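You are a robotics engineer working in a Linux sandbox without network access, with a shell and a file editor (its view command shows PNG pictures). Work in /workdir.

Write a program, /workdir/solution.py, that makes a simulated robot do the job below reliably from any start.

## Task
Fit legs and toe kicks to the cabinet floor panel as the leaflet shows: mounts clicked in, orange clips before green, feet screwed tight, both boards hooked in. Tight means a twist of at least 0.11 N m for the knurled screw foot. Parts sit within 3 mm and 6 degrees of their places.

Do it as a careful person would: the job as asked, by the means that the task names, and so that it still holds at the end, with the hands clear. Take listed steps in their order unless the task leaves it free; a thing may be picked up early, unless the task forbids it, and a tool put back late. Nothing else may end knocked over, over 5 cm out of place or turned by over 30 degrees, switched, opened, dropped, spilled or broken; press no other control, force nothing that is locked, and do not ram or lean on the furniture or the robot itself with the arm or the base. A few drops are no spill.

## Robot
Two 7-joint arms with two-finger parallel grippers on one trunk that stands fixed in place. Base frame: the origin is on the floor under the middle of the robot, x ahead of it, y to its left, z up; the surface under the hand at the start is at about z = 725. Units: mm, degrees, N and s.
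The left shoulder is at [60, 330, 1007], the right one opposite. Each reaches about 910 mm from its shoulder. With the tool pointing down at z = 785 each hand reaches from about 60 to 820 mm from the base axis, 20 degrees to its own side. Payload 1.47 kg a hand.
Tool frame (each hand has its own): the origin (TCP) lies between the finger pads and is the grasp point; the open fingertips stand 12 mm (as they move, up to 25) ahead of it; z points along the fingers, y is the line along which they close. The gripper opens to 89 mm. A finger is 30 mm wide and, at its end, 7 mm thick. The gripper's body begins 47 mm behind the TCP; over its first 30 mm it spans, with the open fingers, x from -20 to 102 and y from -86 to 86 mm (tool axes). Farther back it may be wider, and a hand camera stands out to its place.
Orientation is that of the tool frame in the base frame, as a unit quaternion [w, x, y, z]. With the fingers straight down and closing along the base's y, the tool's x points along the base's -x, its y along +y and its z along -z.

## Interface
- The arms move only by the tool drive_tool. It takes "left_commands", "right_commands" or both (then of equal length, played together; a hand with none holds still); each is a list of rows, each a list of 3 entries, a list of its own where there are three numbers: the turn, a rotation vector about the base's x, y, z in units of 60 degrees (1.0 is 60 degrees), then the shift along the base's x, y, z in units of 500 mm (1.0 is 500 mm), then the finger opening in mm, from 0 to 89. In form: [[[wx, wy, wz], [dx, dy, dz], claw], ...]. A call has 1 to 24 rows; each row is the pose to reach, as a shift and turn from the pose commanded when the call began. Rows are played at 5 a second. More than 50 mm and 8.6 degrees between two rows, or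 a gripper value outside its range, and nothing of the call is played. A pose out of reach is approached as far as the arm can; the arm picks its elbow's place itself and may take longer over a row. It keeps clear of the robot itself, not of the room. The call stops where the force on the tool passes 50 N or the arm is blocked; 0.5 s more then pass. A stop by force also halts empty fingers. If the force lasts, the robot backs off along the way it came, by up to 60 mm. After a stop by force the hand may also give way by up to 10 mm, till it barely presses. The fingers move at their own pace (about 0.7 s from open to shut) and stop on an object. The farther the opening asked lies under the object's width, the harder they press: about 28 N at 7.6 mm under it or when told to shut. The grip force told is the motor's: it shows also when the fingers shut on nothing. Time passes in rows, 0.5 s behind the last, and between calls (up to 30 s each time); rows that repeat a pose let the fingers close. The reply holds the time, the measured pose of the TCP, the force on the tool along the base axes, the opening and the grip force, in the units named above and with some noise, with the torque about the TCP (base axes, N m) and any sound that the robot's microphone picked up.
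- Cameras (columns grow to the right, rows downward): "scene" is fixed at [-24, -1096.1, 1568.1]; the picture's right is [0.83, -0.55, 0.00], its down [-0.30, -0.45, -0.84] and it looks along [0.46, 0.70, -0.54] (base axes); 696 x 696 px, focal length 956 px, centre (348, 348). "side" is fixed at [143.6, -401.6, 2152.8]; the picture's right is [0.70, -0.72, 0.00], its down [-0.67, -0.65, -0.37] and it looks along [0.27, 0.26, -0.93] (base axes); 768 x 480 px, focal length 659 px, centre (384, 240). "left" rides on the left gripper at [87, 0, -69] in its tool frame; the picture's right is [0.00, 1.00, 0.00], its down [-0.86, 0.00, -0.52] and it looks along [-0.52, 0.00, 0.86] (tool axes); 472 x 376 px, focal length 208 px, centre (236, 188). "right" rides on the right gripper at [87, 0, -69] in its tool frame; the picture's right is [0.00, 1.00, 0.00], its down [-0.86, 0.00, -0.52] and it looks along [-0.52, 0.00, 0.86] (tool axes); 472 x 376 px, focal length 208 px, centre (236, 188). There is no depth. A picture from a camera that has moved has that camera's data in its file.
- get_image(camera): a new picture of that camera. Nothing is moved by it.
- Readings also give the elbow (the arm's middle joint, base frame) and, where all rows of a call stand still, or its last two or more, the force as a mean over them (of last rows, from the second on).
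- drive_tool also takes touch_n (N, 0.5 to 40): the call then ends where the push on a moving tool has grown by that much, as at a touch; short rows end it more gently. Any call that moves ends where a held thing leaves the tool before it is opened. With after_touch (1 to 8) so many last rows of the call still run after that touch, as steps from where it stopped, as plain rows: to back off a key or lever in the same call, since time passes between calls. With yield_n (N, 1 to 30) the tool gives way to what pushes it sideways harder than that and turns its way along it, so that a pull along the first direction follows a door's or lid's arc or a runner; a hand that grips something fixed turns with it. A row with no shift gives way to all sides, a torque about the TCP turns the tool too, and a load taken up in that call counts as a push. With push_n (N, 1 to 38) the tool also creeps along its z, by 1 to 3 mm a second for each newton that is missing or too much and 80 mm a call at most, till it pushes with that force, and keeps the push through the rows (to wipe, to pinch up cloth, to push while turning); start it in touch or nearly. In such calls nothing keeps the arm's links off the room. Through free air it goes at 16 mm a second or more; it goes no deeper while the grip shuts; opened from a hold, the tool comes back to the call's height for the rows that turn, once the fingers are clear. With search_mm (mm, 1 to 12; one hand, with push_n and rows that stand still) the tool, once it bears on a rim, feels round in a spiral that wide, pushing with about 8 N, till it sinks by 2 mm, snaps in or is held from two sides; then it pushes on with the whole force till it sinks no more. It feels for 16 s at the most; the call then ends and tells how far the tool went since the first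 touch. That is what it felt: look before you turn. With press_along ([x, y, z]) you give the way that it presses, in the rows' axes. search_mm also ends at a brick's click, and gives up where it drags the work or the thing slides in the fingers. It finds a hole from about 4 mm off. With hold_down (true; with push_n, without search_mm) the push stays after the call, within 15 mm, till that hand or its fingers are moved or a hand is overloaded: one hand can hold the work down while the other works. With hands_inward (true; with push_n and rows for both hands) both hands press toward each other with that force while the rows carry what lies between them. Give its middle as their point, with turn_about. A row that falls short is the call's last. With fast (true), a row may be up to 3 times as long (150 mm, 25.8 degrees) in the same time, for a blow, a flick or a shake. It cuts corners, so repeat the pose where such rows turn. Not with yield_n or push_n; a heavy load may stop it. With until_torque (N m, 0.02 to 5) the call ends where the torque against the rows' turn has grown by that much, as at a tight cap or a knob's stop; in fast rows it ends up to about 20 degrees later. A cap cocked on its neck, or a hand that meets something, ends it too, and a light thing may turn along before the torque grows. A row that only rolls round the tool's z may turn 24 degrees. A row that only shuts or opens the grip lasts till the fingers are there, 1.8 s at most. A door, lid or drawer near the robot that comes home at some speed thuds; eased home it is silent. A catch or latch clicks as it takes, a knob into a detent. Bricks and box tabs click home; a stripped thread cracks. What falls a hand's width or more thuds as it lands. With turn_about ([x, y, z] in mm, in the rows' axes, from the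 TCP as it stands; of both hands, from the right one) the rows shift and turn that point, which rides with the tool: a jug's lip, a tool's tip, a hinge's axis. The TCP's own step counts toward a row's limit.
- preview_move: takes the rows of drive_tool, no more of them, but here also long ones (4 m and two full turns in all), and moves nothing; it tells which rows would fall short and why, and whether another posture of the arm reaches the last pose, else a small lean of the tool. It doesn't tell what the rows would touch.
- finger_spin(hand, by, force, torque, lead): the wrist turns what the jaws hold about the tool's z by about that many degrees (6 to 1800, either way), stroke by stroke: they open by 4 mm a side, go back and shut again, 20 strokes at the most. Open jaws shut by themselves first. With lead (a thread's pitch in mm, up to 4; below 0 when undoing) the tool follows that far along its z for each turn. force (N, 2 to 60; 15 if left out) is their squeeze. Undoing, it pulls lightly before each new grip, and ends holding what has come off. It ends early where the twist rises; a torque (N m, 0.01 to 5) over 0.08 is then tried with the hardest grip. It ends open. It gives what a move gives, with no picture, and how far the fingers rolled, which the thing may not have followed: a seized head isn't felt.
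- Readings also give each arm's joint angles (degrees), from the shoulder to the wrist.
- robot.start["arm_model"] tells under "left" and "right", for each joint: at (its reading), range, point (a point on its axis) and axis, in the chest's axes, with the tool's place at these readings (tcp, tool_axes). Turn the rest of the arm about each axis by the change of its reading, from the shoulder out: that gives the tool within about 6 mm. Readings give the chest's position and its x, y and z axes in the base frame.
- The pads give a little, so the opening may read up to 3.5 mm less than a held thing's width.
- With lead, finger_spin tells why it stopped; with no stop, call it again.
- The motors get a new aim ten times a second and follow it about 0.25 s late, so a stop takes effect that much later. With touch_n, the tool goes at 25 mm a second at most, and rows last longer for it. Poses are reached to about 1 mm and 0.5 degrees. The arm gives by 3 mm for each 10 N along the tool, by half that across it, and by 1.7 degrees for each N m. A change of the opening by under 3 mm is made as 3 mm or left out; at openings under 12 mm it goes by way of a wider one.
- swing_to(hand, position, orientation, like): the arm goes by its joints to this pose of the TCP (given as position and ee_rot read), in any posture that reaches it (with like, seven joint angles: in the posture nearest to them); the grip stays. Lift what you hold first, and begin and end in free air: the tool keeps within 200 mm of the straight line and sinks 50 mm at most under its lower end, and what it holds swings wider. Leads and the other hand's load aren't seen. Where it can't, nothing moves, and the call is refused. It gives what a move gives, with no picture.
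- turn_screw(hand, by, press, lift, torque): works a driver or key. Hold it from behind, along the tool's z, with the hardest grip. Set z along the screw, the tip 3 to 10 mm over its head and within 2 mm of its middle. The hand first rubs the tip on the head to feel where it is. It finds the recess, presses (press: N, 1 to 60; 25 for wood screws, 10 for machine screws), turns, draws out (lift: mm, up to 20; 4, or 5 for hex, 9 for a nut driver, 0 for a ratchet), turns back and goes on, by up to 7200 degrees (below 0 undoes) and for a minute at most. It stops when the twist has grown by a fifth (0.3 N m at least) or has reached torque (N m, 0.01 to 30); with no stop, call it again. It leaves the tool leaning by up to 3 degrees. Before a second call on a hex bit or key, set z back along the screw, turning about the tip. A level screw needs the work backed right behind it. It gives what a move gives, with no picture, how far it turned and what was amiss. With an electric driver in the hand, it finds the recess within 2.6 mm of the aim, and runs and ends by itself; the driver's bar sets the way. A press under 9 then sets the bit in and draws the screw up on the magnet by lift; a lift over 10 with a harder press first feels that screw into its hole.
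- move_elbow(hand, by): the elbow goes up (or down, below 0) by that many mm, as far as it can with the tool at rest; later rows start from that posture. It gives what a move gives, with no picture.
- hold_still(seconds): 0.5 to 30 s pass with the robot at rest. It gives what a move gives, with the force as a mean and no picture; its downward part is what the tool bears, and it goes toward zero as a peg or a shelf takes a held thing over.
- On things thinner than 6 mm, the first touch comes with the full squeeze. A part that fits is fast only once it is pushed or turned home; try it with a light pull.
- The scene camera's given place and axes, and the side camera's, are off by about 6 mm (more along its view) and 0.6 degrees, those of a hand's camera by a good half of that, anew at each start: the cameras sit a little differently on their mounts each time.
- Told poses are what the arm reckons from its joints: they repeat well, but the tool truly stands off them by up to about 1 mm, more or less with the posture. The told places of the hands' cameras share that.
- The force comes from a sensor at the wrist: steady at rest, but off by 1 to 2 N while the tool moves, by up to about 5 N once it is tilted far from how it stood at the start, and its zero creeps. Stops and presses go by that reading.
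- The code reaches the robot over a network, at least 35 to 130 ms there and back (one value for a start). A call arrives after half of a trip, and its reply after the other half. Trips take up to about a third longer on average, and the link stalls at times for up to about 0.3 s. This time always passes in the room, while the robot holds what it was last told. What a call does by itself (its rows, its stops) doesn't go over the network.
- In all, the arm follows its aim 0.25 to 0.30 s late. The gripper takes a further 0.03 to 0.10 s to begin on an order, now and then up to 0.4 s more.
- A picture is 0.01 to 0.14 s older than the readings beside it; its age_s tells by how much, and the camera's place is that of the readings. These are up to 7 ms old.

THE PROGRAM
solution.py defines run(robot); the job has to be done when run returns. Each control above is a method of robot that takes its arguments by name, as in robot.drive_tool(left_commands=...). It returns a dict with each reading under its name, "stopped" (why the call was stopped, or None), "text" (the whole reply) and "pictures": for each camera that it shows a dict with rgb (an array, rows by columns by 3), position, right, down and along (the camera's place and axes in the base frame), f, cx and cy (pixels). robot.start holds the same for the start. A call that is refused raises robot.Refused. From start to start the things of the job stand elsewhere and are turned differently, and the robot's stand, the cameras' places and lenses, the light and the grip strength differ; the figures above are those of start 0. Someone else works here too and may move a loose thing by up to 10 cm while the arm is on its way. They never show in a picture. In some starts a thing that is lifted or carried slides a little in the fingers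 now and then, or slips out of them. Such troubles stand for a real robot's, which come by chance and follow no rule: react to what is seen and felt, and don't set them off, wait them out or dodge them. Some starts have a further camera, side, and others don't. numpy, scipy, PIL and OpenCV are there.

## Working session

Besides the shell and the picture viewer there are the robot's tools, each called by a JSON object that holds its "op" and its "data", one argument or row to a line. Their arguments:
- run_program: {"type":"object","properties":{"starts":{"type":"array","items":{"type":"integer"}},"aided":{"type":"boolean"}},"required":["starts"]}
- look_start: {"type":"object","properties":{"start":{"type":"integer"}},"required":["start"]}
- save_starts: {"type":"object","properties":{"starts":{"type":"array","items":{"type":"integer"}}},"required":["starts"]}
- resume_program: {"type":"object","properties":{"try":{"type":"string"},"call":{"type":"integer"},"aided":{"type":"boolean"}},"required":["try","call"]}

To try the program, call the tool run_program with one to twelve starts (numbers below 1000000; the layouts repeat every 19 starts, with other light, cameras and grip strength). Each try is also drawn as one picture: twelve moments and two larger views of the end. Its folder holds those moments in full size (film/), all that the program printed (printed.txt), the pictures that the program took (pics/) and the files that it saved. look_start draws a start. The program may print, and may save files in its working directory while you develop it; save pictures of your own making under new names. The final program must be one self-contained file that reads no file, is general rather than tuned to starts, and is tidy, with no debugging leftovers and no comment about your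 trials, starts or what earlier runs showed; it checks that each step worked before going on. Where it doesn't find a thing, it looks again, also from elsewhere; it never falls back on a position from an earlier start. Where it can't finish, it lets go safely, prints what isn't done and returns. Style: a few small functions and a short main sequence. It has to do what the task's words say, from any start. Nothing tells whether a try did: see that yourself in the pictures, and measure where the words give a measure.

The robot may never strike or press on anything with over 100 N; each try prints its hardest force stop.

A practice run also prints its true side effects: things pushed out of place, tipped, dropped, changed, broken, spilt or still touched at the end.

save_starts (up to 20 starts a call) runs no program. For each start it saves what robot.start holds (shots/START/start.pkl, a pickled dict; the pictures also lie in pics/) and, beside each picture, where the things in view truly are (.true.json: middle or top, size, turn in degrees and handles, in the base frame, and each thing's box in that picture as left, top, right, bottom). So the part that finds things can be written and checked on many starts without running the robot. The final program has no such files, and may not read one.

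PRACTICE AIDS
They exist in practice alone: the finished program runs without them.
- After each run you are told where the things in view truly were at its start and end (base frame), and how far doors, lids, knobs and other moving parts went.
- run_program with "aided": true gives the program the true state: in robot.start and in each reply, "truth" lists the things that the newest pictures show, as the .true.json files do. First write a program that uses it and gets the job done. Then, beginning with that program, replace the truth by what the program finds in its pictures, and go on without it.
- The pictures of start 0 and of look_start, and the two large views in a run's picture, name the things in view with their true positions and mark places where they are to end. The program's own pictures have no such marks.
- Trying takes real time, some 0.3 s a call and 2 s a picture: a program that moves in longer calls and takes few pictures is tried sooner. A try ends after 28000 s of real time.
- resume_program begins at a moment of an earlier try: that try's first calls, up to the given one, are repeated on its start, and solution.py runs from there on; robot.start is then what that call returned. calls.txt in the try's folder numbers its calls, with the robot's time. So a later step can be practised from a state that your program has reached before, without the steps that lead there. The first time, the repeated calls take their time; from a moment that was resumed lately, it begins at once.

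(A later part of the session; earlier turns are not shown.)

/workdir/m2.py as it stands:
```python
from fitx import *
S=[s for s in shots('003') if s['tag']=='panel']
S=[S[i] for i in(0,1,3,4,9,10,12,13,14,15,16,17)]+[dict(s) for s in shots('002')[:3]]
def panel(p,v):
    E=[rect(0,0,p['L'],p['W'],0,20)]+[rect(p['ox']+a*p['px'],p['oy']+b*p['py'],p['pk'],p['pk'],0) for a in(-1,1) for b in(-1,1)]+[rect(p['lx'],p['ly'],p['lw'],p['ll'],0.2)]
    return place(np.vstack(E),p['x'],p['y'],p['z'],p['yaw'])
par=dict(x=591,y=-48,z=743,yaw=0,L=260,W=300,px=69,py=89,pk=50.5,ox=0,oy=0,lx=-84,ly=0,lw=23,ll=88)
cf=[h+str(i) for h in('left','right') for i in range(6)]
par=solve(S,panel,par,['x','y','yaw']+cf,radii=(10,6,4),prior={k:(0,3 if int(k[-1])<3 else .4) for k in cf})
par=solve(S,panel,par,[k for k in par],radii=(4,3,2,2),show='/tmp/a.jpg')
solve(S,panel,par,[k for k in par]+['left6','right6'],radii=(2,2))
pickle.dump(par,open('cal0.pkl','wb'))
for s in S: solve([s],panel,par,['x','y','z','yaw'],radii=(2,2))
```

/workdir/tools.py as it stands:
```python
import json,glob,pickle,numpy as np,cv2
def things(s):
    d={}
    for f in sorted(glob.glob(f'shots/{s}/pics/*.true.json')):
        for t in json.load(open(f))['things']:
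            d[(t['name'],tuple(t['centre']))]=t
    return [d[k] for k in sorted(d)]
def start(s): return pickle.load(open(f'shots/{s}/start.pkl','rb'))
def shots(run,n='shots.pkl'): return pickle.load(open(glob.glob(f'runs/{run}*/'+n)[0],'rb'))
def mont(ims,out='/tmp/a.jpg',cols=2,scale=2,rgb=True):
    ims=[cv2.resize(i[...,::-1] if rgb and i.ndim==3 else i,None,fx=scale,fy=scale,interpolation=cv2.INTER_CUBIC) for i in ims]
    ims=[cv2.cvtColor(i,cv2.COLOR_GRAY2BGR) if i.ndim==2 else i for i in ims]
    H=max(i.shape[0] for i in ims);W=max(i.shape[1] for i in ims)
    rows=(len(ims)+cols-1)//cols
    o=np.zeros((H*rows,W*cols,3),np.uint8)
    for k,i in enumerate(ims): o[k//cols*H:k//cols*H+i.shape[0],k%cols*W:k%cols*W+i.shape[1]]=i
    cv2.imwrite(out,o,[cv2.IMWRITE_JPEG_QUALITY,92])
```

{"op": "run_program", "data": {
  "starts": [19,22,23,24,26,27,29,30,31,32,33,35],
  "aided": true
}}

```text
start 19: the program ran to its end; ended at 40 s after 36 calls; force stops 0; side effects: none; picture: runs/011_start19/film.png
truly, at the start (base frame, mm): square cabinet leg middle [727.0, 229.0, 772.0], turned 150.0 degrees; square cabinet leg middle [503.0, 386.0, 772.0], turned -172.0 degrees; square cabinet leg middle [711.0, 158.0, 772.0], turned 152.0 degrees; square cabinet leg middle [565.0, 416.0, 772.0], turned 135.0 degrees; orange kick clip middle [440.0, -322.0, 732.0], turned -39.0 degrees; orange kick clip middle [762.0, -151.0, 732.0], turned 0.0 degrees; green kick clip middle [662.0, -524.0, 732.0], turned -114.0 degrees; green kick clip middle [825.0, -358.0, 732.0], turned -117.0 degrees; long toe kick middle [582.0, 324.0, 779.0], turned 179.0 degrees; short toe kick middle [639.0, -416.0, 779.0], turned -1.0 degrees; black leg mount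 middle [468.0, 143.0, 740.0], turned -180.0 degrees; knurled screw foot middle [434.0, -450.0, 743.0], turned -24.0 degrees; black leg mount middle [443.0, 253.0, 740.0], turned 177.0 degrees; knurled screw foot middle [560.0, -500.0, 743.0], turned 175.0 degrees; black leg mount middle [539.0, 152.0, 740.0], turned -90.0 degrees; knurled screw foot middle [665.0, -268.0, 743.0], turned -106.0 degrees
truly, at the end (base frame, mm): square cabinet leg middle [727.0, 229.0, 772.0], turned 150.0 degrees; square cabinet leg middle [503.0, 386.0, 772.0], turned -172.0 degrees; square cabinet leg middle [711.0, 158.0, 772.0], turned 152.0 degrees; square cabinet leg middle [565.0, 416.0, 772.0], turned 135.0 degrees; orange kick clip middle [440.0, -322.0, 732.0], turned -39.0 degrees; orange kick clip middle [762.0, -151.0, 732.0], turned 0.0 degrees; green kick clip middle [662.0, -524.0, 732.0], turned -114.0 degrees; green kick clip middle [825.0, -358.0, 732.0], turned -117.0 degrees; long toe kick middle [582.0, 324.0, 779.0], turned 179.0 degrees; short toe kick middle [639.0, -416.0, 779.0], turned -1.0 degrees; black leg mount middle [468.0, 143.0, 740.0], turned -180.0 degrees; knurled screw foot middle [434.0, -450.0, 743.0], turned -24.0 degrees; black leg mount middle [443.0, 253.0, 740.0], turned 177.0 degrees; knurled screw foot middle [560.0, -500.0, 743.0], turned 175.0 degrees; black leg mount middle [539.0, 152.0, 740.0], turned -90.0 degrees; knurled screw foot middle [665.0, -268.0, 743.0], turned -106.0 degrees
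[594. -50.]
real 67.90659856796265 sim 39.7 t0 1798293938.4817913

start 22: the program ran to its end; ended at 36 s after 36 calls; force stops 0; side effects: none; picture: runs/011_start22/film.png
truly, at the start (base frame, mm): square cabinet leg middle [762.0, -63.0, 772.0], turned 85.0 degrees; square cabinet leg middle [441.0, 221.0, 772.0], turned 91.0 degrees; square cabinet leg middle [887.0, 194.0, 772.0], turned 159.0 degrees; square cabinet leg middle [733.0, 201.0, 772.0], turned -20.0 degrees; orange kick clip middle [688.0, -300.0, 732.0], turned -73.0 degrees; orange kick clip middle [779.0, -396.0, 732.0], turned -105.0 degrees; green kick clip middle [678.0, -383.0, 732.0], turned 48.0 degrees; green kick clip middle [525.0, -622.0, 732.0], turned 61.0 degrees; long toe kick middle [584.0, 283.0, 779.0], turned -178.0 degrees; short toe kick middle [557.0, -481.0, 779.0], turned 1.0 degrees; black leg mount middle [515.0, 110.0, 740.0], turned -30.0 degrees; knurled screw foot middle [390.0, -265.0, 743.0], turned 53.0 degrees; black leg mount middle [521.0, 368.0, 740.0], turned -73.0 degrees; knurled screw foot middle [456.0, -390.0, 743.0], turned 117.0 degrees; black leg mount middle [658.0, 118.0, 740.0], turned 2.0 degrees; knurled screw foot middle [568.0, -305.0, 743.0], turned -158.0 degrees
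truly, at the end (base frame, mm): square cabinet leg middle [762.0, -63.0, 772.0], turned 85.0 degrees; square cabinet leg middle [441.0, 221.0, 772.0], turned 91.0 degrees; square cabinet leg middle [887.0, 194.0, 772.0], turned 159.0 degrees; square cabinet leg middle [733.0, 201.0, 772.0], turned -20.0 degrees; orange kick clip middle [688.0, -300.0, 732.0], turned -73.0 degrees; orange kick clip middle [779.0, -396.0, 732.0], turned -105.0 degrees; green kick clip middle [678.0, -383.0, 732.0], turned 48.0 degrees; green kick clip middle [525.0, -622.0, 732.0], turned 61.0 degrees; long toe kick middle [584.0, 283.0, 779.0], turned -178.0 degrees; short toe kick middle [557.0, -481.0, 779.0], turned 1.0 degrees; black leg mount middle [515.0, 110.0, 740.0], turned -30.0 degrees; knurled screw foot middle [390.0, -265.0, 743.0], turned 53.0 degrees; black leg mount middle [521.0, 368.0, 740.0], turned -73.0 degrees; knurled screw foot middle [456.0, -390.0, 743.0], turned 117.0 degrees; black leg mount middle [658.0, 118.0, 740.0], turned 2.0 degrees; knurled screw foot middle [568.0, -305.0, 743.0], turned -158.0 degrees
[606. -70.]
real 64.78336811065674 sim 36.2 t0 1798293938.4192154

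start 23: the program ran to its end; ended at 37 s after 36 calls; force stops 0; side effects: none; picture: runs/011_start23/film.png
truly, at the start (base frame, mm): square cabinet leg middle [541.0, 118.0, 772.0], turned -51.0 degrees; square cabinet leg middle [692.0, 101.0, 772.0], turned 124.0 degrees; square cabinet leg middle [771.0, -54.0, 772.0], turned 110.0 degrees; square cabinet leg middle [748.0, 153.0, 772.0], turned -80.0 degrees; orange kick clip middle [574.0, -324.0, 732.0], turned 176.0 degrees; orange kick clip middle [762.0, -240.0, 732.0], turned 4.0 degrees; green kick clip middle [731.0, -480.0, 732.0], turned -170.0 degrees; green kick clip middle [824.0, -431.0, 732.0], turned -27.0 degrees; long toe kick middle [562.0, 330.0, 775.0], turned -166.0 degrees; short toe kick middle [480.0, -552.0, 775.0], turned 165.0 degrees; black leg mount middle [455.0, 114.0, 740.0], turned -142.0 degrees; knurled screw foot middle [481.0, -316.0, 743.0], turned -31.0 degrees; black leg mount middle [474.0, 210.0, 740.0], turned 46.0 degrees; knurled screw foot middle [399.0, -444.0, 743.0], turned 146.0 degrees; black leg mount middle [650.0, 180.0, 740.0], turned -178.0 degrees; knurled screw foot middle [723.0, -346.0, 743.0], turned 95.0 degrees
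truly, at the end (base frame, mm): square cabinet leg middle [541.0, 118.0, 772.0], turned -51.0 degrees; square cabinet leg middle [692.0, 101.0, 772.0], turned 124.0 degrees; square cabinet leg middle [771.0, -54.0, 772.0], turned 110.0 degrees; square cabinet leg middle [748.0, 153.0, 772.0], turned -80.0 degrees; orange kick clip middle [574.0, -324.0, 732.0], turned 176.0 degrees; orange kick clip middle [762.0, -240.0, 732.0], turned 4.0 degrees; green kick clip middle [731.0, -480.0, 732.0], turned -170.0 degrees; green kick clip middle [824.0, -431.0, 732.0], turned -27.0 degrees; long toe kick middle [562.0, 330.0, 775.0], turned -166.0 degrees; short toe kick middle [480.0, -552.0, 775.0], turned 165.0 degrees; black leg mount middle [455.0, 114.0, 740.0], turned -142.0 degrees; knurled screw foot middle [481.0, -316.0, 743.0], turned -31.0 degrees; black leg mount middle [474.0, 210.0, 740.0], turned 46.0 degrees; knurled screw foot middle [399.0, -444.0, 743.0], turned 146.0 degrees; black leg mount middle [650.0, 180.0, 740.0], turned -178.0 degrees; knurled screw foot middle [723.0, -346.0, 743.0], turned 95.0 degrees
[ 580. -106.]
real 64.83967447280884 sim 37.0 t0 1798293940.6960273

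start 24: the program ran to its end; ended at 35 s after 36 calls; force stops 0; side effects: none; picture: runs/011_start24/film.png
truly, at the start (base frame, mm): square cabinet leg middle [789.0, 147.0, 772.0], turned 54.0 degrees; square cabinet leg middle [449.0, 410.0, 772.0], turned 127.0 degrees; square cabinet leg middle [609.0, 418.0, 772.0], turned 23.0 degrees; square cabinet leg middle [816.0, 223.0, 772.0], turned -34.0 degrees; orange kick clip middle [649.0, -258.0, 732.0], turned 158.0 degrees; orange kick clip middle [550.0, -341.0, 732.0], turned 85.0 degrees; green kick clip middle [742.0, -249.0, 732.0], turned -98.0 degrees; green kick clip middle [690.0, -383.0, 732.0], turned -84.0 degrees; long toe kick middle [590.0, 327.0, 779.0], turned -180.0 degrees; short toe kick middle [594.0, -489.0, 775.0], turned -2.0 degrees; black leg mount middle [440.0, 152.0, 740.0], turned -111.0 degrees; knurled screw foot middle [410.0, -221.0, 743.0], turned -98.0 degrees; black leg mount middle [435.0, 241.0, 740.0], turned -164.0 degrees; knurled screw foot middle [497.0, -412.0, 743.0], turned 83.0 degrees; black leg mount middle [554.0, 213.0, 740.0], turned 80.0 degrees; knurled screw foot middle [541.0, -255.0, 743.0], turned -4.0 degrees
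truly, at the end (base frame, mm): square cabinet leg middle [789.0, 147.0, 772.0], turned 54.0 degrees; square cabinet leg middle [449.0, 410.0, 772.0], turned 127.0 degrees; square cabinet leg middle [609.0, 418.0, 772.0], turned 23.0 degrees; square cabinet leg middle [816.0, 223.0, 772.0], turned -34.0 degrees; orange kick clip middle [649.0, -258.0, 732.0], turned 158.0 degrees; orange kick clip middle [550.0, -341.0, 732.0], turned 85.0 degrees; green kick clip middle [742.0, -249.0, 732.0], turned -98.0 degrees; green kick clip middle [690.0, -383.0, 732.0], turned -84.0 degrees; long toe kick middle [590.0, 327.0, 779.0], turned -180.0 degrees; short toe kick middle [594.0, -489.0, 775.0], turned -2.0 degrees; black leg mount middle [440.0, 152.0, 740.0], turned -111.0 degrees; knurled screw foot middle [410.0, -221.0, 743.0], turned -98.0 degrees; black leg mount middle [435.0, 241.0, 740.0], turned -164.0 degrees; knurled screw foot middle [497.0, -412.0, 743.0], turned 83.0 degrees; black leg mount middle [554.0, 213.0, 740.0], turned 80.0 degrees; knurled screw foot middle [541.0, -255.0, 743.0], turned -4.0 degrees
[586. -78.]
real 60.594724893569946 sim 34.5 t0 1798294022.551278

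start 26: the program ran to its end; ended at 40 s after 36 calls; force stops 0; side effects: none; picture: runs/011_start26/film.png
truly, at the start (base frame, mm): square cabinet leg middle [715.0, 179.0, 772.0], turned -113.0 degrees; square cabinet leg middle [442.0, 176.0, 772.0], turned -119.0 degrees; square cabinet leg middle [518.0, 371.0, 772.0], turned -98.0 degrees; square cabinet leg middle [842.0, 243.0, 772.0], turned 49.0 degrees; orange kick clip middle [866.0, -383.0, 732.0], turned 164.0 degrees; orange kick clip middle [741.0, -306.0, 732.0], turned -157.0 degrees; green kick clip middle [736.0, -235.0, 732.0], turned -91.0 degrees; green kick clip middle [776.0, -399.0, 732.0], turned 148.0 degrees; long toe kick middle [713.0, 332.0, 779.0], turned -174.0 degrees; short toe kick middle [539.0, -498.0, 775.0], turned -25.0 degrees; black leg mount middle [414.0, 41.0, 740.0], turned 167.0 degrees; knurled screw foot middle [473.0, -278.0, 743.0], turned -100.0 degrees; black leg mount middle [464.0, 290.0, 740.0], turned -107.0 degrees; knurled screw foot middle [442.0, -386.0, 743.0], turned 28.0 degrees; black leg mount middle [722.0, 243.0, 740.0], turned 170.0 degrees; knurled screw foot middle [623.0, -256.0, 743.0], turned -175.0 degrees
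truly, at the end (base frame, mm): square cabinet leg middle [715.0, 179.0, 772.0], turned -113.0 degrees; square cabinet leg middle [442.0, 176.0, 772.0], turned -119.0 degrees; square cabinet leg middle [518.0, 371.0, 772.0], turned -98.0 degrees; square cabinet leg middle [842.0, 243.0, 772.0], turned 49.0 degrees; orange kick clip middle [866.0, -383.0, 732.0], turned 164.0 degrees; orange kick clip middle [741.0, -306.0, 732.0], turned -157.0 degrees; green kick clip middle [736.0, -235.0, 732.0], turned -91.0 degrees; green kick clip middle [776.0, -399.0, 732.0], turned 148.0 degrees; long toe kick middle [713.0, 332.0, 779.0], turned -174.0 degrees; short toe kick middle [539.0, -498.0, 775.0], turned -25.0 degrees; black leg mount middle [414.0, 41.0, 740.0], turned 167.0 degrees; knurled screw foot middle [473.0, -278.0, 743.0], turned -100.0 degrees; black leg mount middle [464.0, 290.0, 740.0], turned -107.0 degrees; knurled screw foot middle [442.0, -386.0, 743.0], turned 28.0 degrees; black leg mount middle [722.0, 243.0, 740.0], turned 170.0 degrees; knurled screw foot middle [623.0, -256.0, 743.0], turned -175.0 degrees
[582. -30.]
real 63.931177616119385 sim 39.3 t0 1798294020.0684373

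start 27: the program ran to its end; ended at 23 s after 36 calls; force stops 0; side effects: none; picture: runs/011_start27/film.png
truly, at the start (base frame, mm): square cabinet leg middle [748.0, 163.0, 772.0], turned -24.0 degrees; square cabinet leg middle [764.0, 281.0, 772.0], turned 135.0 degrees; square cabinet leg middle [760.0, -39.0, 772.0], turned -175.0 degrees; square cabinet leg middle [759.0, 222.0, 772.0], turned 39.0 degrees; orange kick clip middle [633.0, -259.0, 732.0], turned -114.0 degrees; orange kick clip middle [447.0, -384.0, 732.0], turned -174.0 degrees; green kick clip middle [702.0, -405.0, 732.0], turned -114.0 degrees; green kick clip middle [737.0, -265.0, 732.0], turned 21.0 degrees; long toe kick middle [550.0, 365.0, 779.0], turned 175.0 degrees; short toe kick middle [650.0, -513.0, 775.0], turned 22.0 degrees; black leg mount middle [486.0, 171.0, 740.0], turned -20.0 degrees; knurled screw foot middle [542.0, -318.0, 743.0], turned -101.0 degrees; black leg mount middle [513.0, 268.0, 740.0], turned -85.0 degrees; knurled screw foot middle [438.0, -295.0, 743.0], turned -13.0 degrees; black leg mount middle [600.0, 155.0, 740.0], turned 108.0 degrees; knurled screw foot middle [414.0, -179.0, 743.0], turned -115.0 degrees
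truly, at the end (base frame, mm): square cabinet leg middle [748.0, 163.0, 772.0], turned -24.0 degrees; square cabinet leg middle [764.0, 281.0, 772.0], turned 135.0 degrees; square cabinet leg middle [760.0, -39.0, 772.0], turned -175.0 degrees; square cabinet leg middle [759.0, 222.0, 772.0], turned 39.0 degrees; orange kick clip middle [633.0, -259.0, 732.0], turned -114.0 degrees; orange kick clip middle [447.0, -384.0, 732.0], turned -174.0 degrees; green kick clip middle [702.0, -405.0, 732.0], turned -114.0 degrees; green kick clip middle [737.0, -265.0, 732.0], turned 21.0 degrees; long toe kick middle [550.0, 365.0, 779.0], turned 175.0 degrees; short toe kick middle [650.0, -513.0, 775.0], turned 22.0 degrees; black leg mount middle [486.0, 171.0, 740.0], turned -20.0 degrees; knurled screw foot middle [542.0, -318.0, 743.0], turned -101.0 degrees; black leg mount middle [513.0, 268.0, 740.0], turned -85.0 degrees; knurled screw foot middle [438.0, -295.0, 743.0], turned -13.0 degrees; black leg mount middle [600.0, 155.0, 740.0], turned 108.0 degrees; knurled screw foot middle [414.0, -179.0, 743.0], turned -115.0 degrees
[600. -52.]
real 47.585352182388306 sim 22.8 t0 1798294020.7281525

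start 29: the program ran to its end; ended at 41 s after 36 calls; force stops 0; side effects: none; picture: runs/011_start29/film.png
truly, at the start (base frame, mm): square cabinet leg middle [769.0, -45.0, 772.0], turned -82.0 degrees; square cabinet leg middle [671.0, 198.0, 772.0], turned 78.0 degrees; square cabinet leg middle [527.0, 125.0, 772.0], turned 118.0 degrees; square cabinet leg middle [803.0, 159.0, 772.0], turned 39.0 degrees; orange kick clip middle [679.0, -332.0, 732.0], turned -98.0 degrees; orange kick clip middle [569.0, -582.0, 732.0], turned -84.0 degrees; green kick clip middle [743.0, -545.0, 732.0], turned -35.0 degrees; green kick clip middle [775.0, -457.0, 732.0], turned 102.0 degrees; long toe kick middle [546.0, 322.0, 779.0], turned -179.0 degrees; short toe kick middle [576.0, -470.0, 779.0], turned 1.0 degrees; black leg mount middle [451.0, 143.0, 740.0], turned -161.0 degrees; knurled screw foot middle [416.0, -104.0, 743.0], turned 96.0 degrees; black leg mount middle [434.0, 256.0, 740.0], turned 85.0 degrees; knurled screw foot middle [465.0, -358.0, 743.0], turned -168.0 degrees; black leg mount middle [638.0, 98.0, 740.0], turned 172.0 degrees; knurled screw foot middle [562.0, -371.0, 743.0], turned -1.0 degrees
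truly, at the end (base frame, mm): square cabinet leg middle [769.0, -45.0, 772.0], turned -82.0 degrees; square cabinet leg middle [671.0, 198.0, 772.0], turned 78.0 degrees; square cabinet leg middle [527.0, 125.0, 772.0], turned 118.0 degrees; square cabinet leg middle [803.0, 159.0, 772.0], turned 39.0 degrees; orange kick clip middle [679.0, -332.0, 732.0], turned -98.0 degrees; orange kick clip middle [569.0, -582.0, 732.0], turned -84.0 degrees; green kick clip middle [743.0, -545.0, 732.0], turned -35.0 degrees; green kick clip middle [775.0, -457.0, 732.0], turned 102.0 degrees; long toe kick middle [546.0, 322.0, 779.0], turned -179.0 degrees; short toe kick middle [576.0, -470.0, 779.0], turned 1.0 degrees; black leg mount middle [451.0, 143.0, 740.0], turned -161.0 degrees; knurled screw foot middle [416.0, -104.0, 743.0], turned 96.0 degrees; black leg mount middle [434.0, 256.0, 740.0], turned 85.0 degrees; knurled screw foot middle [465.0, -358.0, 743.0], turned -168.0 degrees; black leg mount middle [638.0, 98.0, 740.0], turned 172.0 degrees; knurled screw foot middle [562.0, -371.0, 743.0], turned -1.0 degrees
[596. -72.]
real 69.06875848770142 sim 40.6 t0 1798293974.3998387

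start 30: the program ran to its end; ended at 38 s after 36 calls; force stops 0; side effects: none; picture: runs/011_start30/film.png
truly, at the start (base frame, mm): square cabinet leg middle [706.0, 205.0, 772.0], turned 78.0 degrees; square cabinet leg middle [765.0, -16.0, 772.0], turned 68.0 degrees; square cabinet leg middle [789.0, 158.0, 772.0], turned -136.0 degrees; square cabinet leg middle [868.0, 176.0, 772.0], turned -29.0 degrees; orange kick clip middle [638.0, -240.0, 732.0], turned -82.0 degrees; orange kick clip middle [874.0, -411.0, 732.0], turned -30.0 degrees; green kick clip middle [734.0, -268.0, 732.0], turned 135.0 degrees; green kick clip middle [758.0, -351.0, 732.0], turned -92.0 degrees; long toe kick middle [674.0, 343.0, 779.0], turned 165.0 degrees; short toe kick middle [617.0, -439.0, 779.0], turned 14.0 degrees; black leg mount middle [450.0, 170.0, 740.0], turned -111.0 degrees; knurled screw foot middle [497.0, -258.0, 743.0], turned -148.0 degrees; black leg mount middle [441.0, 276.0, 740.0], turned -113.0 degrees; knurled screw foot middle [448.0, -374.0, 743.0], turned 84.0 degrees; black leg mount middle [625.0, 195.0, 740.0], turned 154.0 degrees; knurled screw foot middle [637.0, -344.0, 743.0], turned 101.0 degrees
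truly, at the end (base frame, mm): square cabinet leg middle [706.0, 205.0, 772.0], turned 78.0 degrees; square cabinet leg middle [765.0, -16.0, 772.0], turned 68.0 degrees; square cabinet leg middle [789.0, 158.0, 772.0], turned -136.0 degrees; square cabinet leg middle [868.0, 176.0, 772.0], turned -29.0 degrees; orange kick clip middle [638.0, -240.0, 732.0], turned -82.0 degrees; orange kick clip middle [874.0, -411.0, 732.0], turned -30.0 degrees; green kick clip middle [734.0, -268.0, 732.0], turned 135.0 degrees; green kick clip middle [758.0, -351.0, 732.0], turned -92.0 degrees; long toe kick middle [674.0, 343.0, 779.0], turned 165.0 degrees; short toe kick middle [617.0, -439.0, 779.0], turned 14.0 degrees; black leg mount middle [450.0, 170.0, 740.0], turned -111.0 degrees; knurled screw foot middle [497.0, -258.0, 743.0], turned -148.0 degrees; black leg mount middle [441.0, 276.0, 740.0], turned -113.0 degrees; knurled screw foot middle [448.0, -374.0, 743.0], turned 84.0 degrees; black leg mount middle [625.0, 195.0, 740.0], turned 154.0 degrees; knurled screw foot middle [637.0, -344.0, 743.0], turned 101.0 degrees
[578. -22.]
real 67.44742560386658 sim 37.9 t0 1798293941.022649

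start 31: the program ran to its end; ended at 36 s after 36 calls; force stops 0; side effects: none; picture: runs/011_start31/film.png
truly, at the start (base frame, mm): square cabinet leg middle [813.0, 251.0, 772.0], turned 3.0 degrees; square cabinet leg middle [618.0, 249.0, 772.0], turned -113.0 degrees; square cabinet leg middle [502.0, 197.0, 772.0], turned -18.0 degrees; square cabinet leg middle [753.0, 2.0, 772.0], turned 78.0 degrees; orange kick clip middle [672.0, -258.0, 732.0], turned 55.0 degrees; orange kick clip middle [765.0, -110.0, 732.0], turned 176.0 degrees; green kick clip middle [562.0, -561.0, 732.0], turned -78.0 degrees; green kick clip middle [760.0, -316.0, 732.0], turned -91.0 degrees; long toe kick middle [710.0, 307.0, 775.0], turned 0.0 degrees; short toe kick middle [629.0, -414.0, 779.0], turned 5.0 degrees; black leg mount middle [468.0, 371.0, 740.0], turned 69.0 degrees; knurled screw foot middle [439.0, -281.0, 743.0], turned 79.0 degrees; black leg mount middle [568.0, 410.0, 740.0], turned -103.0 degrees; knurled screw foot middle [452.0, -425.0, 743.0], turned -48.0 degrees; black leg mount middle [700.0, 240.0, 740.0], turned 0.0 degrees; knurled screw foot middle [649.0, -339.0, 743.0], turned 103.0 degrees
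truly, at the end (base frame, mm): square cabinet leg middle [813.0, 251.0, 772.0], turned 3.0 degrees; square cabinet leg middle [618.0, 249.0, 772.0], turned -113.0 degrees; square cabinet leg middle [502.0, 197.0, 772.0], turned -18.0 degrees; square cabinet leg middle [753.0, 2.0, 772.0], turned 78.0 degrees; orange kick clip middle [672.0, -258.0, 732.0], turned 55.0 degrees; orange kick clip middle [765.0, -110.0, 732.0], turned 176.0 degrees; green kick clip middle [562.0, -561.0, 732.0], turned -78.0 degrees; green kick clip middle [760.0, -316.0, 732.0], turned -91.0 degrees; long toe kick middle [710.0, 307.0, 775.0], turned 0.0 degrees; short toe kick middle [629.0, -414.0, 779.0], turned 5.0 degrees; black leg mount middle [468.0, 371.0, 740.0], turned 69.0 degrees; knurled screw foot middle [439.0, -281.0, 743.0], turned 79.0 degrees; black leg mount middle [568.0, 410.0, 740.0], turned -103.0 degrees; knurled screw foot middle [452.0, -425.0, 743.0], turned -48.0 degrees; black leg mount middle [700.0, 240.0, 740.0], turned 0.0 degrees; knurled screw foot middle [649.0, -339.0, 743.0], turned 103.0 degrees
[592. -48.]
real 62.7786922454834 sim 36.0 t0 1798293977.2806876

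start 32: the program ran to its end; ended at 22 s after 36 calls; force stops 0; side effects: none; picture: runs/011_start32/film.png
truly, at the start (base frame, mm): square cabinet leg middle [922.0, 261.0, 772.0], turned 95.0 degrees; square cabinet leg middle [779.0, 227.0, 772.0], turned 28.0 degrees; square cabinet leg middle [546.0, 318.0, 772.0], turned -39.0 degrees; square cabinet leg middle [652.0, 308.0, 772.0], turned -97.0 degrees; orange kick clip middle [656.0, -223.0, 732.0], turned -85.0 degrees; orange kick clip middle [497.0, -445.0, 732.0], turned 100.0 degrees; green kick clip middle [694.0, -298.0, 732.0], turned 72.0 degrees; green kick clip middle [794.0, -292.0, 732.0], turned -94.0 degrees; long toe kick middle [640.0, 377.0, 779.0], turned -180.0 degrees; short toe kick middle [647.0, -377.0, 779.0], turned 0.0 degrees; black leg mount middle [463.0, 73.0, 740.0], turned -168.0 degrees; knurled screw foot middle [461.0, -122.0, 743.0], turned 91.0 degrees; black leg mount middle [472.0, 302.0, 740.0], turned -19.0 degrees; knurled screw foot middle [620.0, -487.0, 743.0], turned -114.0 degrees; black leg mount middle [576.0, 249.0, 740.0], turned -85.0 degrees; knurled screw foot middle [467.0, -269.0, 743.0], turned -23.0 degrees
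truly, at the end (base frame, mm): square cabinet leg middle [922.0, 261.0, 772.0], turned 95.0 degrees; square cabinet leg middle [779.0, 227.0, 772.0], turned 28.0 degrees; square cabinet leg middle [546.0, 318.0, 772.0], turned -39.0 degrees; square cabinet leg middle [652.0, 308.0, 772.0], turned -97.0 degrees; orange kick clip middle [656.0, -223.0, 732.0], turned -85.0 degrees; orange kick clip middle [497.0, -445.0, 732.0], turned 100.0 degrees; green kick clip middle [694.0, -298.0, 732.0], turned 72.0 degrees; green kick clip middle [794.0, -292.0, 732.0], turned -94.0 degrees; long toe kick middle [640.0, 377.0, 779.0], turned -180.0 degrees; short toe kick middle [647.0, -377.0, 779.0], turned 0.0 degrees; black leg mount middle [463.0, 73.0, 740.0], turned -168.0 degrees; knurled screw foot middle [461.0, -122.0, 743.0], turned 91.0 degrees; black leg mount middle [472.0, 302.0, 740.0], turned -19.0 degrees; knurled screw foot middle [620.0, -487.0, 743.0], turned -114.0 degrees; black leg mount middle [576.0, 249.0, 740.0], turned -85.0 degrees; knurled screw foot middle [467.0, -269.0, 743.0], turned -23.0 degrees
[632.  -6.]
real 46.03251528739929 sim 22.2 t0 1798294019.0291135

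start 33: the program ran to its end; ended at 33 s after 36 calls; force stops 0; side effects: none; picture: runs/011_start33/film.png
truly, at the start (base frame, mm): square cabinet leg middle [458.0, 179.0, 772.0], turned -86.0 degrees; square cabinet leg middle [724.0, 206.0, 772.0], turned -24.0 degrees; square cabinet leg middle [768.0, 70.0, 772.0], turned -173.0 degrees; square cabinet leg middle [804.0, 198.0, 772.0], turned -72.0 degrees; orange kick clip middle [703.0, -558.0, 732.0], turned 127.0 degrees; orange kick clip middle [811.0, -421.0, 732.0], turned 102.0 degrees; green kick clip middle [756.0, -305.0, 732.0], turned -100.0 degrees; green kick clip middle [670.0, -304.0, 732.0], turned -101.0 degrees; long toe kick middle [555.0, 355.0, 775.0], turned 175.0 degrees; short toe kick middle [599.0, -475.0, 779.0], turned -2.0 degrees; black leg mount middle [422.0, 101.0, 740.0], turned 117.0 degrees; knurled screw foot middle [483.0, -318.0, 743.0], turned -121.0 degrees; black leg mount middle [460.0, 284.0, 740.0], turned 180.0 degrees; knurled screw foot middle [488.0, -406.0, 743.0], turned -20.0 degrees; black leg mount middle [515.0, 103.0, 740.0], turned -119.0 degrees; knurled screw foot middle [680.0, -399.0, 743.0], turned 153.0 degrees
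truly, at the end (base frame, mm): square cabinet leg middle [458.0, 179.0, 772.0], turned -86.0 degrees; square cabinet leg middle [724.0, 206.0, 772.0], turned -24.0 degrees; square cabinet leg middle [768.0, 70.0, 772.0], turned -173.0 degrees; square cabinet leg middle [804.0, 198.0, 772.0], turned -72.0 degrees; orange kick clip middle [703.0, -558.0, 732.0], turned 127.0 degrees; orange kick clip middle [811.0, -421.0, 732.0], turned 102.0 degrees; green kick clip middle [756.0, -305.0, 732.0], turned -100.0 degrees; green kick clip middle [670.0, -304.0, 732.0], turned -101.0 degrees; long toe kick middle [555.0, 355.0, 775.0], turned 175.0 degrees; short toe kick middle [599.0, -475.0, 779.0], turned -2.0 degrees; black leg mount middle [422.0, 101.0, 740.0], turned 117.0 degrees; knurled screw foot middle [483.0, -318.0, 743.0], turned -121.0 degrees; black leg mount middle [460.0, 284.0, 740.0], turned 180.0 degrees; knurled screw foot middle [488.0, -406.0, 743.0], turned -20.0 degrees; black leg mount middle [515.0, 103.0, 740.0], turned -119.0 degrees; knurled screw foot middle [680.0, -399.0, 743.0], turned 153.0 degrees
[ 586. -120.]
real 62.02060914039612 sim 33.1 t0 1798293976.0095513

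start 35: the program ran to its end; ended at 35 s after 33 calls; force stops 0; side effects: none; picture: runs/011_start35/film.png
truly, at the start (base frame, mm): square cabinet leg middle [426.0, -157.0, 772.0], turned -143.0 degrees; square cabinet leg middle [839.0, 244.0, 772.0], turned 158.0 degrees; square cabinet leg middle [656.0, 339.0, 772.0], turned -129.0 degrees; square cabinet leg middle [549.0, 363.0, 772.0], turned -2.0 degrees; orange kick clip middle [644.0, -314.0, 732.0], turned -90.0 degrees; orange kick clip middle [452.0, -307.0, 732.0], turned -155.0 degrees; green kick clip middle [738.0, -315.0, 732.0], turned -90.0 degrees; green kick clip middle [758.0, -201.0, 732.0], turned 177.0 degrees; long toe kick middle [566.0, 272.0, 779.0], turned -179.0 degrees; short toe kick middle [739.0, -478.0, 775.0], turned -106.0 degrees; black leg mount middle [664.0, 153.0, 740.0], turned -25.0 degrees; knurled screw foot middle [640.0, -394.0, 743.0], turned 17.0 degrees; black leg mount middle [467.0, 155.0, 740.0], turned 19.0 degrees; knurled screw foot middle [481.0, -417.0, 743.0], turned 100.0 degrees; black leg mount middle [569.0, 124.0, 740.0], turned -180.0 degrees; knurled screw foot middle [534.0, -296.0, 743.0], turned -162.0 degrees
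truly, at the end (base frame, mm): square cabinet leg middle [426.0, -157.0, 772.0], turned -143.0 degrees; square cabinet leg middle [839.0, 244.0, 772.0], turned 158.0 degrees; square cabinet leg middle [656.0, 339.0, 772.0], turned -129.0 degrees; square cabinet leg middle [549.0, 363.0, 772.0], turned -2.0 degrees; orange kick clip middle [644.0, -314.0, 732.0], turned -90.0 degrees; orange kick clip middle [452.0, -307.0, 732.0], turned -155.0 degrees; green kick clip middle [738.0, -315.0, 732.0], turned -90.0 degrees; green kick clip middle [758.0, -201.0, 732.0], turned 177.0 degrees; long toe kick middle [566.0, 272.0, 779.0], turned -179.0 degrees; short toe kick middle [739.0, -478.0, 775.0], turned -106.0 degrees; black leg mount middle [664.0, 153.0, 740.0], turned -25.0 degrees; knurled screw foot middle [640.0, -394.0, 743.0], turned 17.0 degrees; black leg mount middle [467.0, 155.0, 740.0], turned 19.0 degrees; knurled screw foot middle [481.0, -417.0, 743.0], turned 100.0 degrees; black leg mount middle [569.0, 124.0, 740.0], turned -180.0 degrees; knurled screw foot middle [534.0, -296.0, 743.0], turned -162.0 degrees
[608. -78.]
real 60.96650528907776 sim 34.5 t0 1798293980.3510916
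```

```bash
cd /workdir; tail -qn1 runs/011*/printed.txt
```

```text
real 67.90659856796265 sim 39.7 t0 1798293938.4817913
real 64.78336811065674 sim 36.2 t0 1798293938.4192154
real 64.83967447280884 sim 37.0 t0 1798293940.6960273
real 60.594724893569946 sim 34.5 t0 1798294022.551278
real 63.931177616119385 sim 39.3 t0 1798294020.0684373
real 47.585352182388306 sim 22.8 t0 1798294020.7281525
real 69.06875848770142 sim 40.6 t0 1798293974.3998387
real 67.44742560386658 sim 37.9 t0 1798293941.022649
real 62.7786922454834 sim 36.0 t0 1798293977.2806876
real 46.03251528739929 sim 22.2 t0 1798294019.0291135
real 62.02060914039612 sim 33.1 t0 1798293976.0095513
real 60.96650528907776 sim 34.5 t0 1798293980.3510916
```

```bash
cd /workdir && df -h . | tail -1; ls runs/011_start19 runs/011_start19/pics | head -50; head -20 runs/011_start19/calls.txt; cat runs/011_start19/pics/005*.json | head -30; cat m3.py | head -60; python3 -c "
import pickle;print(pickle.load(open('cal1.pkl','rb')))"
```

```text
/dev/vda        252G  2.0G   80G   3% /
runs/011_start19:
calls.txt
film
film.png
pics
printed.txt
shots.pkl
solution.py
truth.pkl

runs/011_start19/pics:
000_left.json
000_left.png
000_right.json
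000_right.png
000_scene.json
000_scene.png
000_side.json
000_side.png
004_left.json
004_left.png
005_right.json
005_right.png
007_left.json
007_left.png
008_right.json
008_right.png
010_left.json
010_left.png
012_right.json
012_right.png
014_left.json
014_left.png
015_right.json
015_right.png
016_scene.json
016_scene.png
018_left.json
018_left.png
020_left.json
020_left.png
024_right.json
024_right.png
026_right.json
026_right.png
030_left.json
030_left.png
031_right.json
031_right.png
034_left.json
1 3.1 s drive_tool
2 6.2 s drive_tool
3 6.3 s get_image
4 6.5 s get_image
5 8.3 s drive_tool
6 8.4 s get_image
7 8.5 s get_image
8 11.2 s drive_tool
9 11.3 s get_image
10 11.4 s get_image
11 13.7 s drive_tool
12 13.8 s get_image
13 14.0 s get_image
14 14.1 s get_image
15 16.2 s drive_tool
16 16.3 s get_image
17 18.6 s drive_tool
18 18.7 s get_image
19 21.4 s drive_tool
20 22.9 s drive_tool
{"position": [516.6, -448.9, 1099.3], "right": [0.0026, -1.0, 0.0033], "down": [-0.9884, -0.003, -0.1515], "along": [0.1515, -0.0029, -0.9884], "f": 208.1, "cx": 236.0, "cy": 188.0, "age_s": 0.05}from fitx import *
exec(open('m2.py').read().split('par=dict')[0].split("[:3]]\n")[1])
par0=dict(x=591,y=-48,z=743,yaw=0,L=260,W=300,px=70,py=90,pk=50.6,ox=0,oy=0,lx=-85,ly=0,lw=23.7,ll=89.6)
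from scipy.spatial.transform import Rotation as Rot
for s in range(19):
    st=start(s);p=st['pictures']['right'];C=cam(p,np.zeros(6))
    g=cv2.GaussianBlur(p['rgb'].astype('f4'),(0,0),1.5);G=np.hypot(cv2.Sobel(g,-1,1,0),cv2.Sobel(g,-1,0,1)).sum(2)**.5
    best=[]
    for yaw in(-6,-3,0,3,6):
        E=panel({**par0,'x':0,'y':0,'yaw':yaw},None)[::3,:3]
        for x in range(500,700,4):
            for y in range(-250,100,4):
                uv=proj(C,E+[x,y,0]).round().astype(int);best.append((G[uv[:,1].clip(0,375),uv[:,0].clip(0,471)].mean(),x,y,yaw))
    _,x,y,yaw=max(best)
    q=solve([dict(cam='right',pic=p)],panel,{**par0,'x':x,'y':y,'yaw':yaw},['x','y','yaw'],radii=(4,3,2),verbose=False)
    print(s,round(q['x']),round(q['y']),round(q['yaw'],1))
# gripper crops with tool-frame grid
out=[]
for s,h in((3,'right'),(10,'right'),(6,'right'),(12,'right'),(16,'left'),(11,'right'),(13,'right'),(16,'right')):
    st=start(s);p=st['pictures']['scene'];C=cam(p,np.zeros(6));P=np.array(st[h+'_position']);R=np.diag([-1,1,-1.])
    c=proj(C,(P+[0,0,110])[None])[0];k=480/(C[2]*380/((P-C[0])@C[1])[2])
    A=np.array([[k,0,240-k*c[0]],[0,k,240-k*c[1]]]);w=cv2.warpAffine(p['rgb'],A,(480,480),flags=cv2.INTER_CUBIC)
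    def L(a,b,col):
        u=(proj(C,P+np.array([a,b])@R.T)-c)*k+240;cv2.line(w,tuple(u[0].astype(int)),tuple(u[1].astype(int)),col,1)
    L((0,0,0),(0,0,-250),(255,0,0))
    for z in(0,-50,-100,-150,-200): L((-100,0,z),(100,0,z),(255,0,0));L((0,-100,z),(0,100,z),(0,255,0))
    out.append(w)
mont(out,cols=4,scale=1)
{'x': np.float64(587.9179451814372), 'y': np.float64(-50.581780993615084), 'z': 743, 'yaw': np.float64(-0.0970339786980832), 'L': 260, 'W': 300, 'px': 70, 'py': 90, 'pk': np.float64(50.569428472575076), 'ox': 0, 'oy': 0, 'lx': np.float64(-84.7561059387569), 'ly': 0, 'lw': np.float64(23.661701842012928), 'll': np.float64(89.6085899664042), 'left0': np.float64(2.499385140436544), 'left1': np.float64(2.665246762573632), 'left2': np.float64(0.1901127746773806), 'left3': np.float64(0.0972505165978112), 'left4': np.float64(-0.025161948459720265), 'left5': np.float64(-0.03912494829219238), 'right0': np.float64(0.31928583852619863), 'right1': np.float64(-2.680210307653062), 'right2': np.float64(-5.741823762417746), 'right3': np.float64(-0.09087151614480565), 'right4': np.float64(-0.20219564268130163), 'right5': np.float64(-0.29127744606514655)}
```

```bash
cd /workdir && python3 -c "
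from tools import *
ims=[]
for r in ['011_start23','011_start26','011_start35','011_start31']:
    S=shots(r);ims+=[s['pic']['rgb'] for s in S if s['tag']=='survey' and s['cam']!='scene']
mont([ims[i] for i in (0,1,6,7,8,9,14,15,16,17,22,23,24,25,26,28)],'/tmp/a.jpg',cols=4,scale=1)
"
```

```text
(no output)
```

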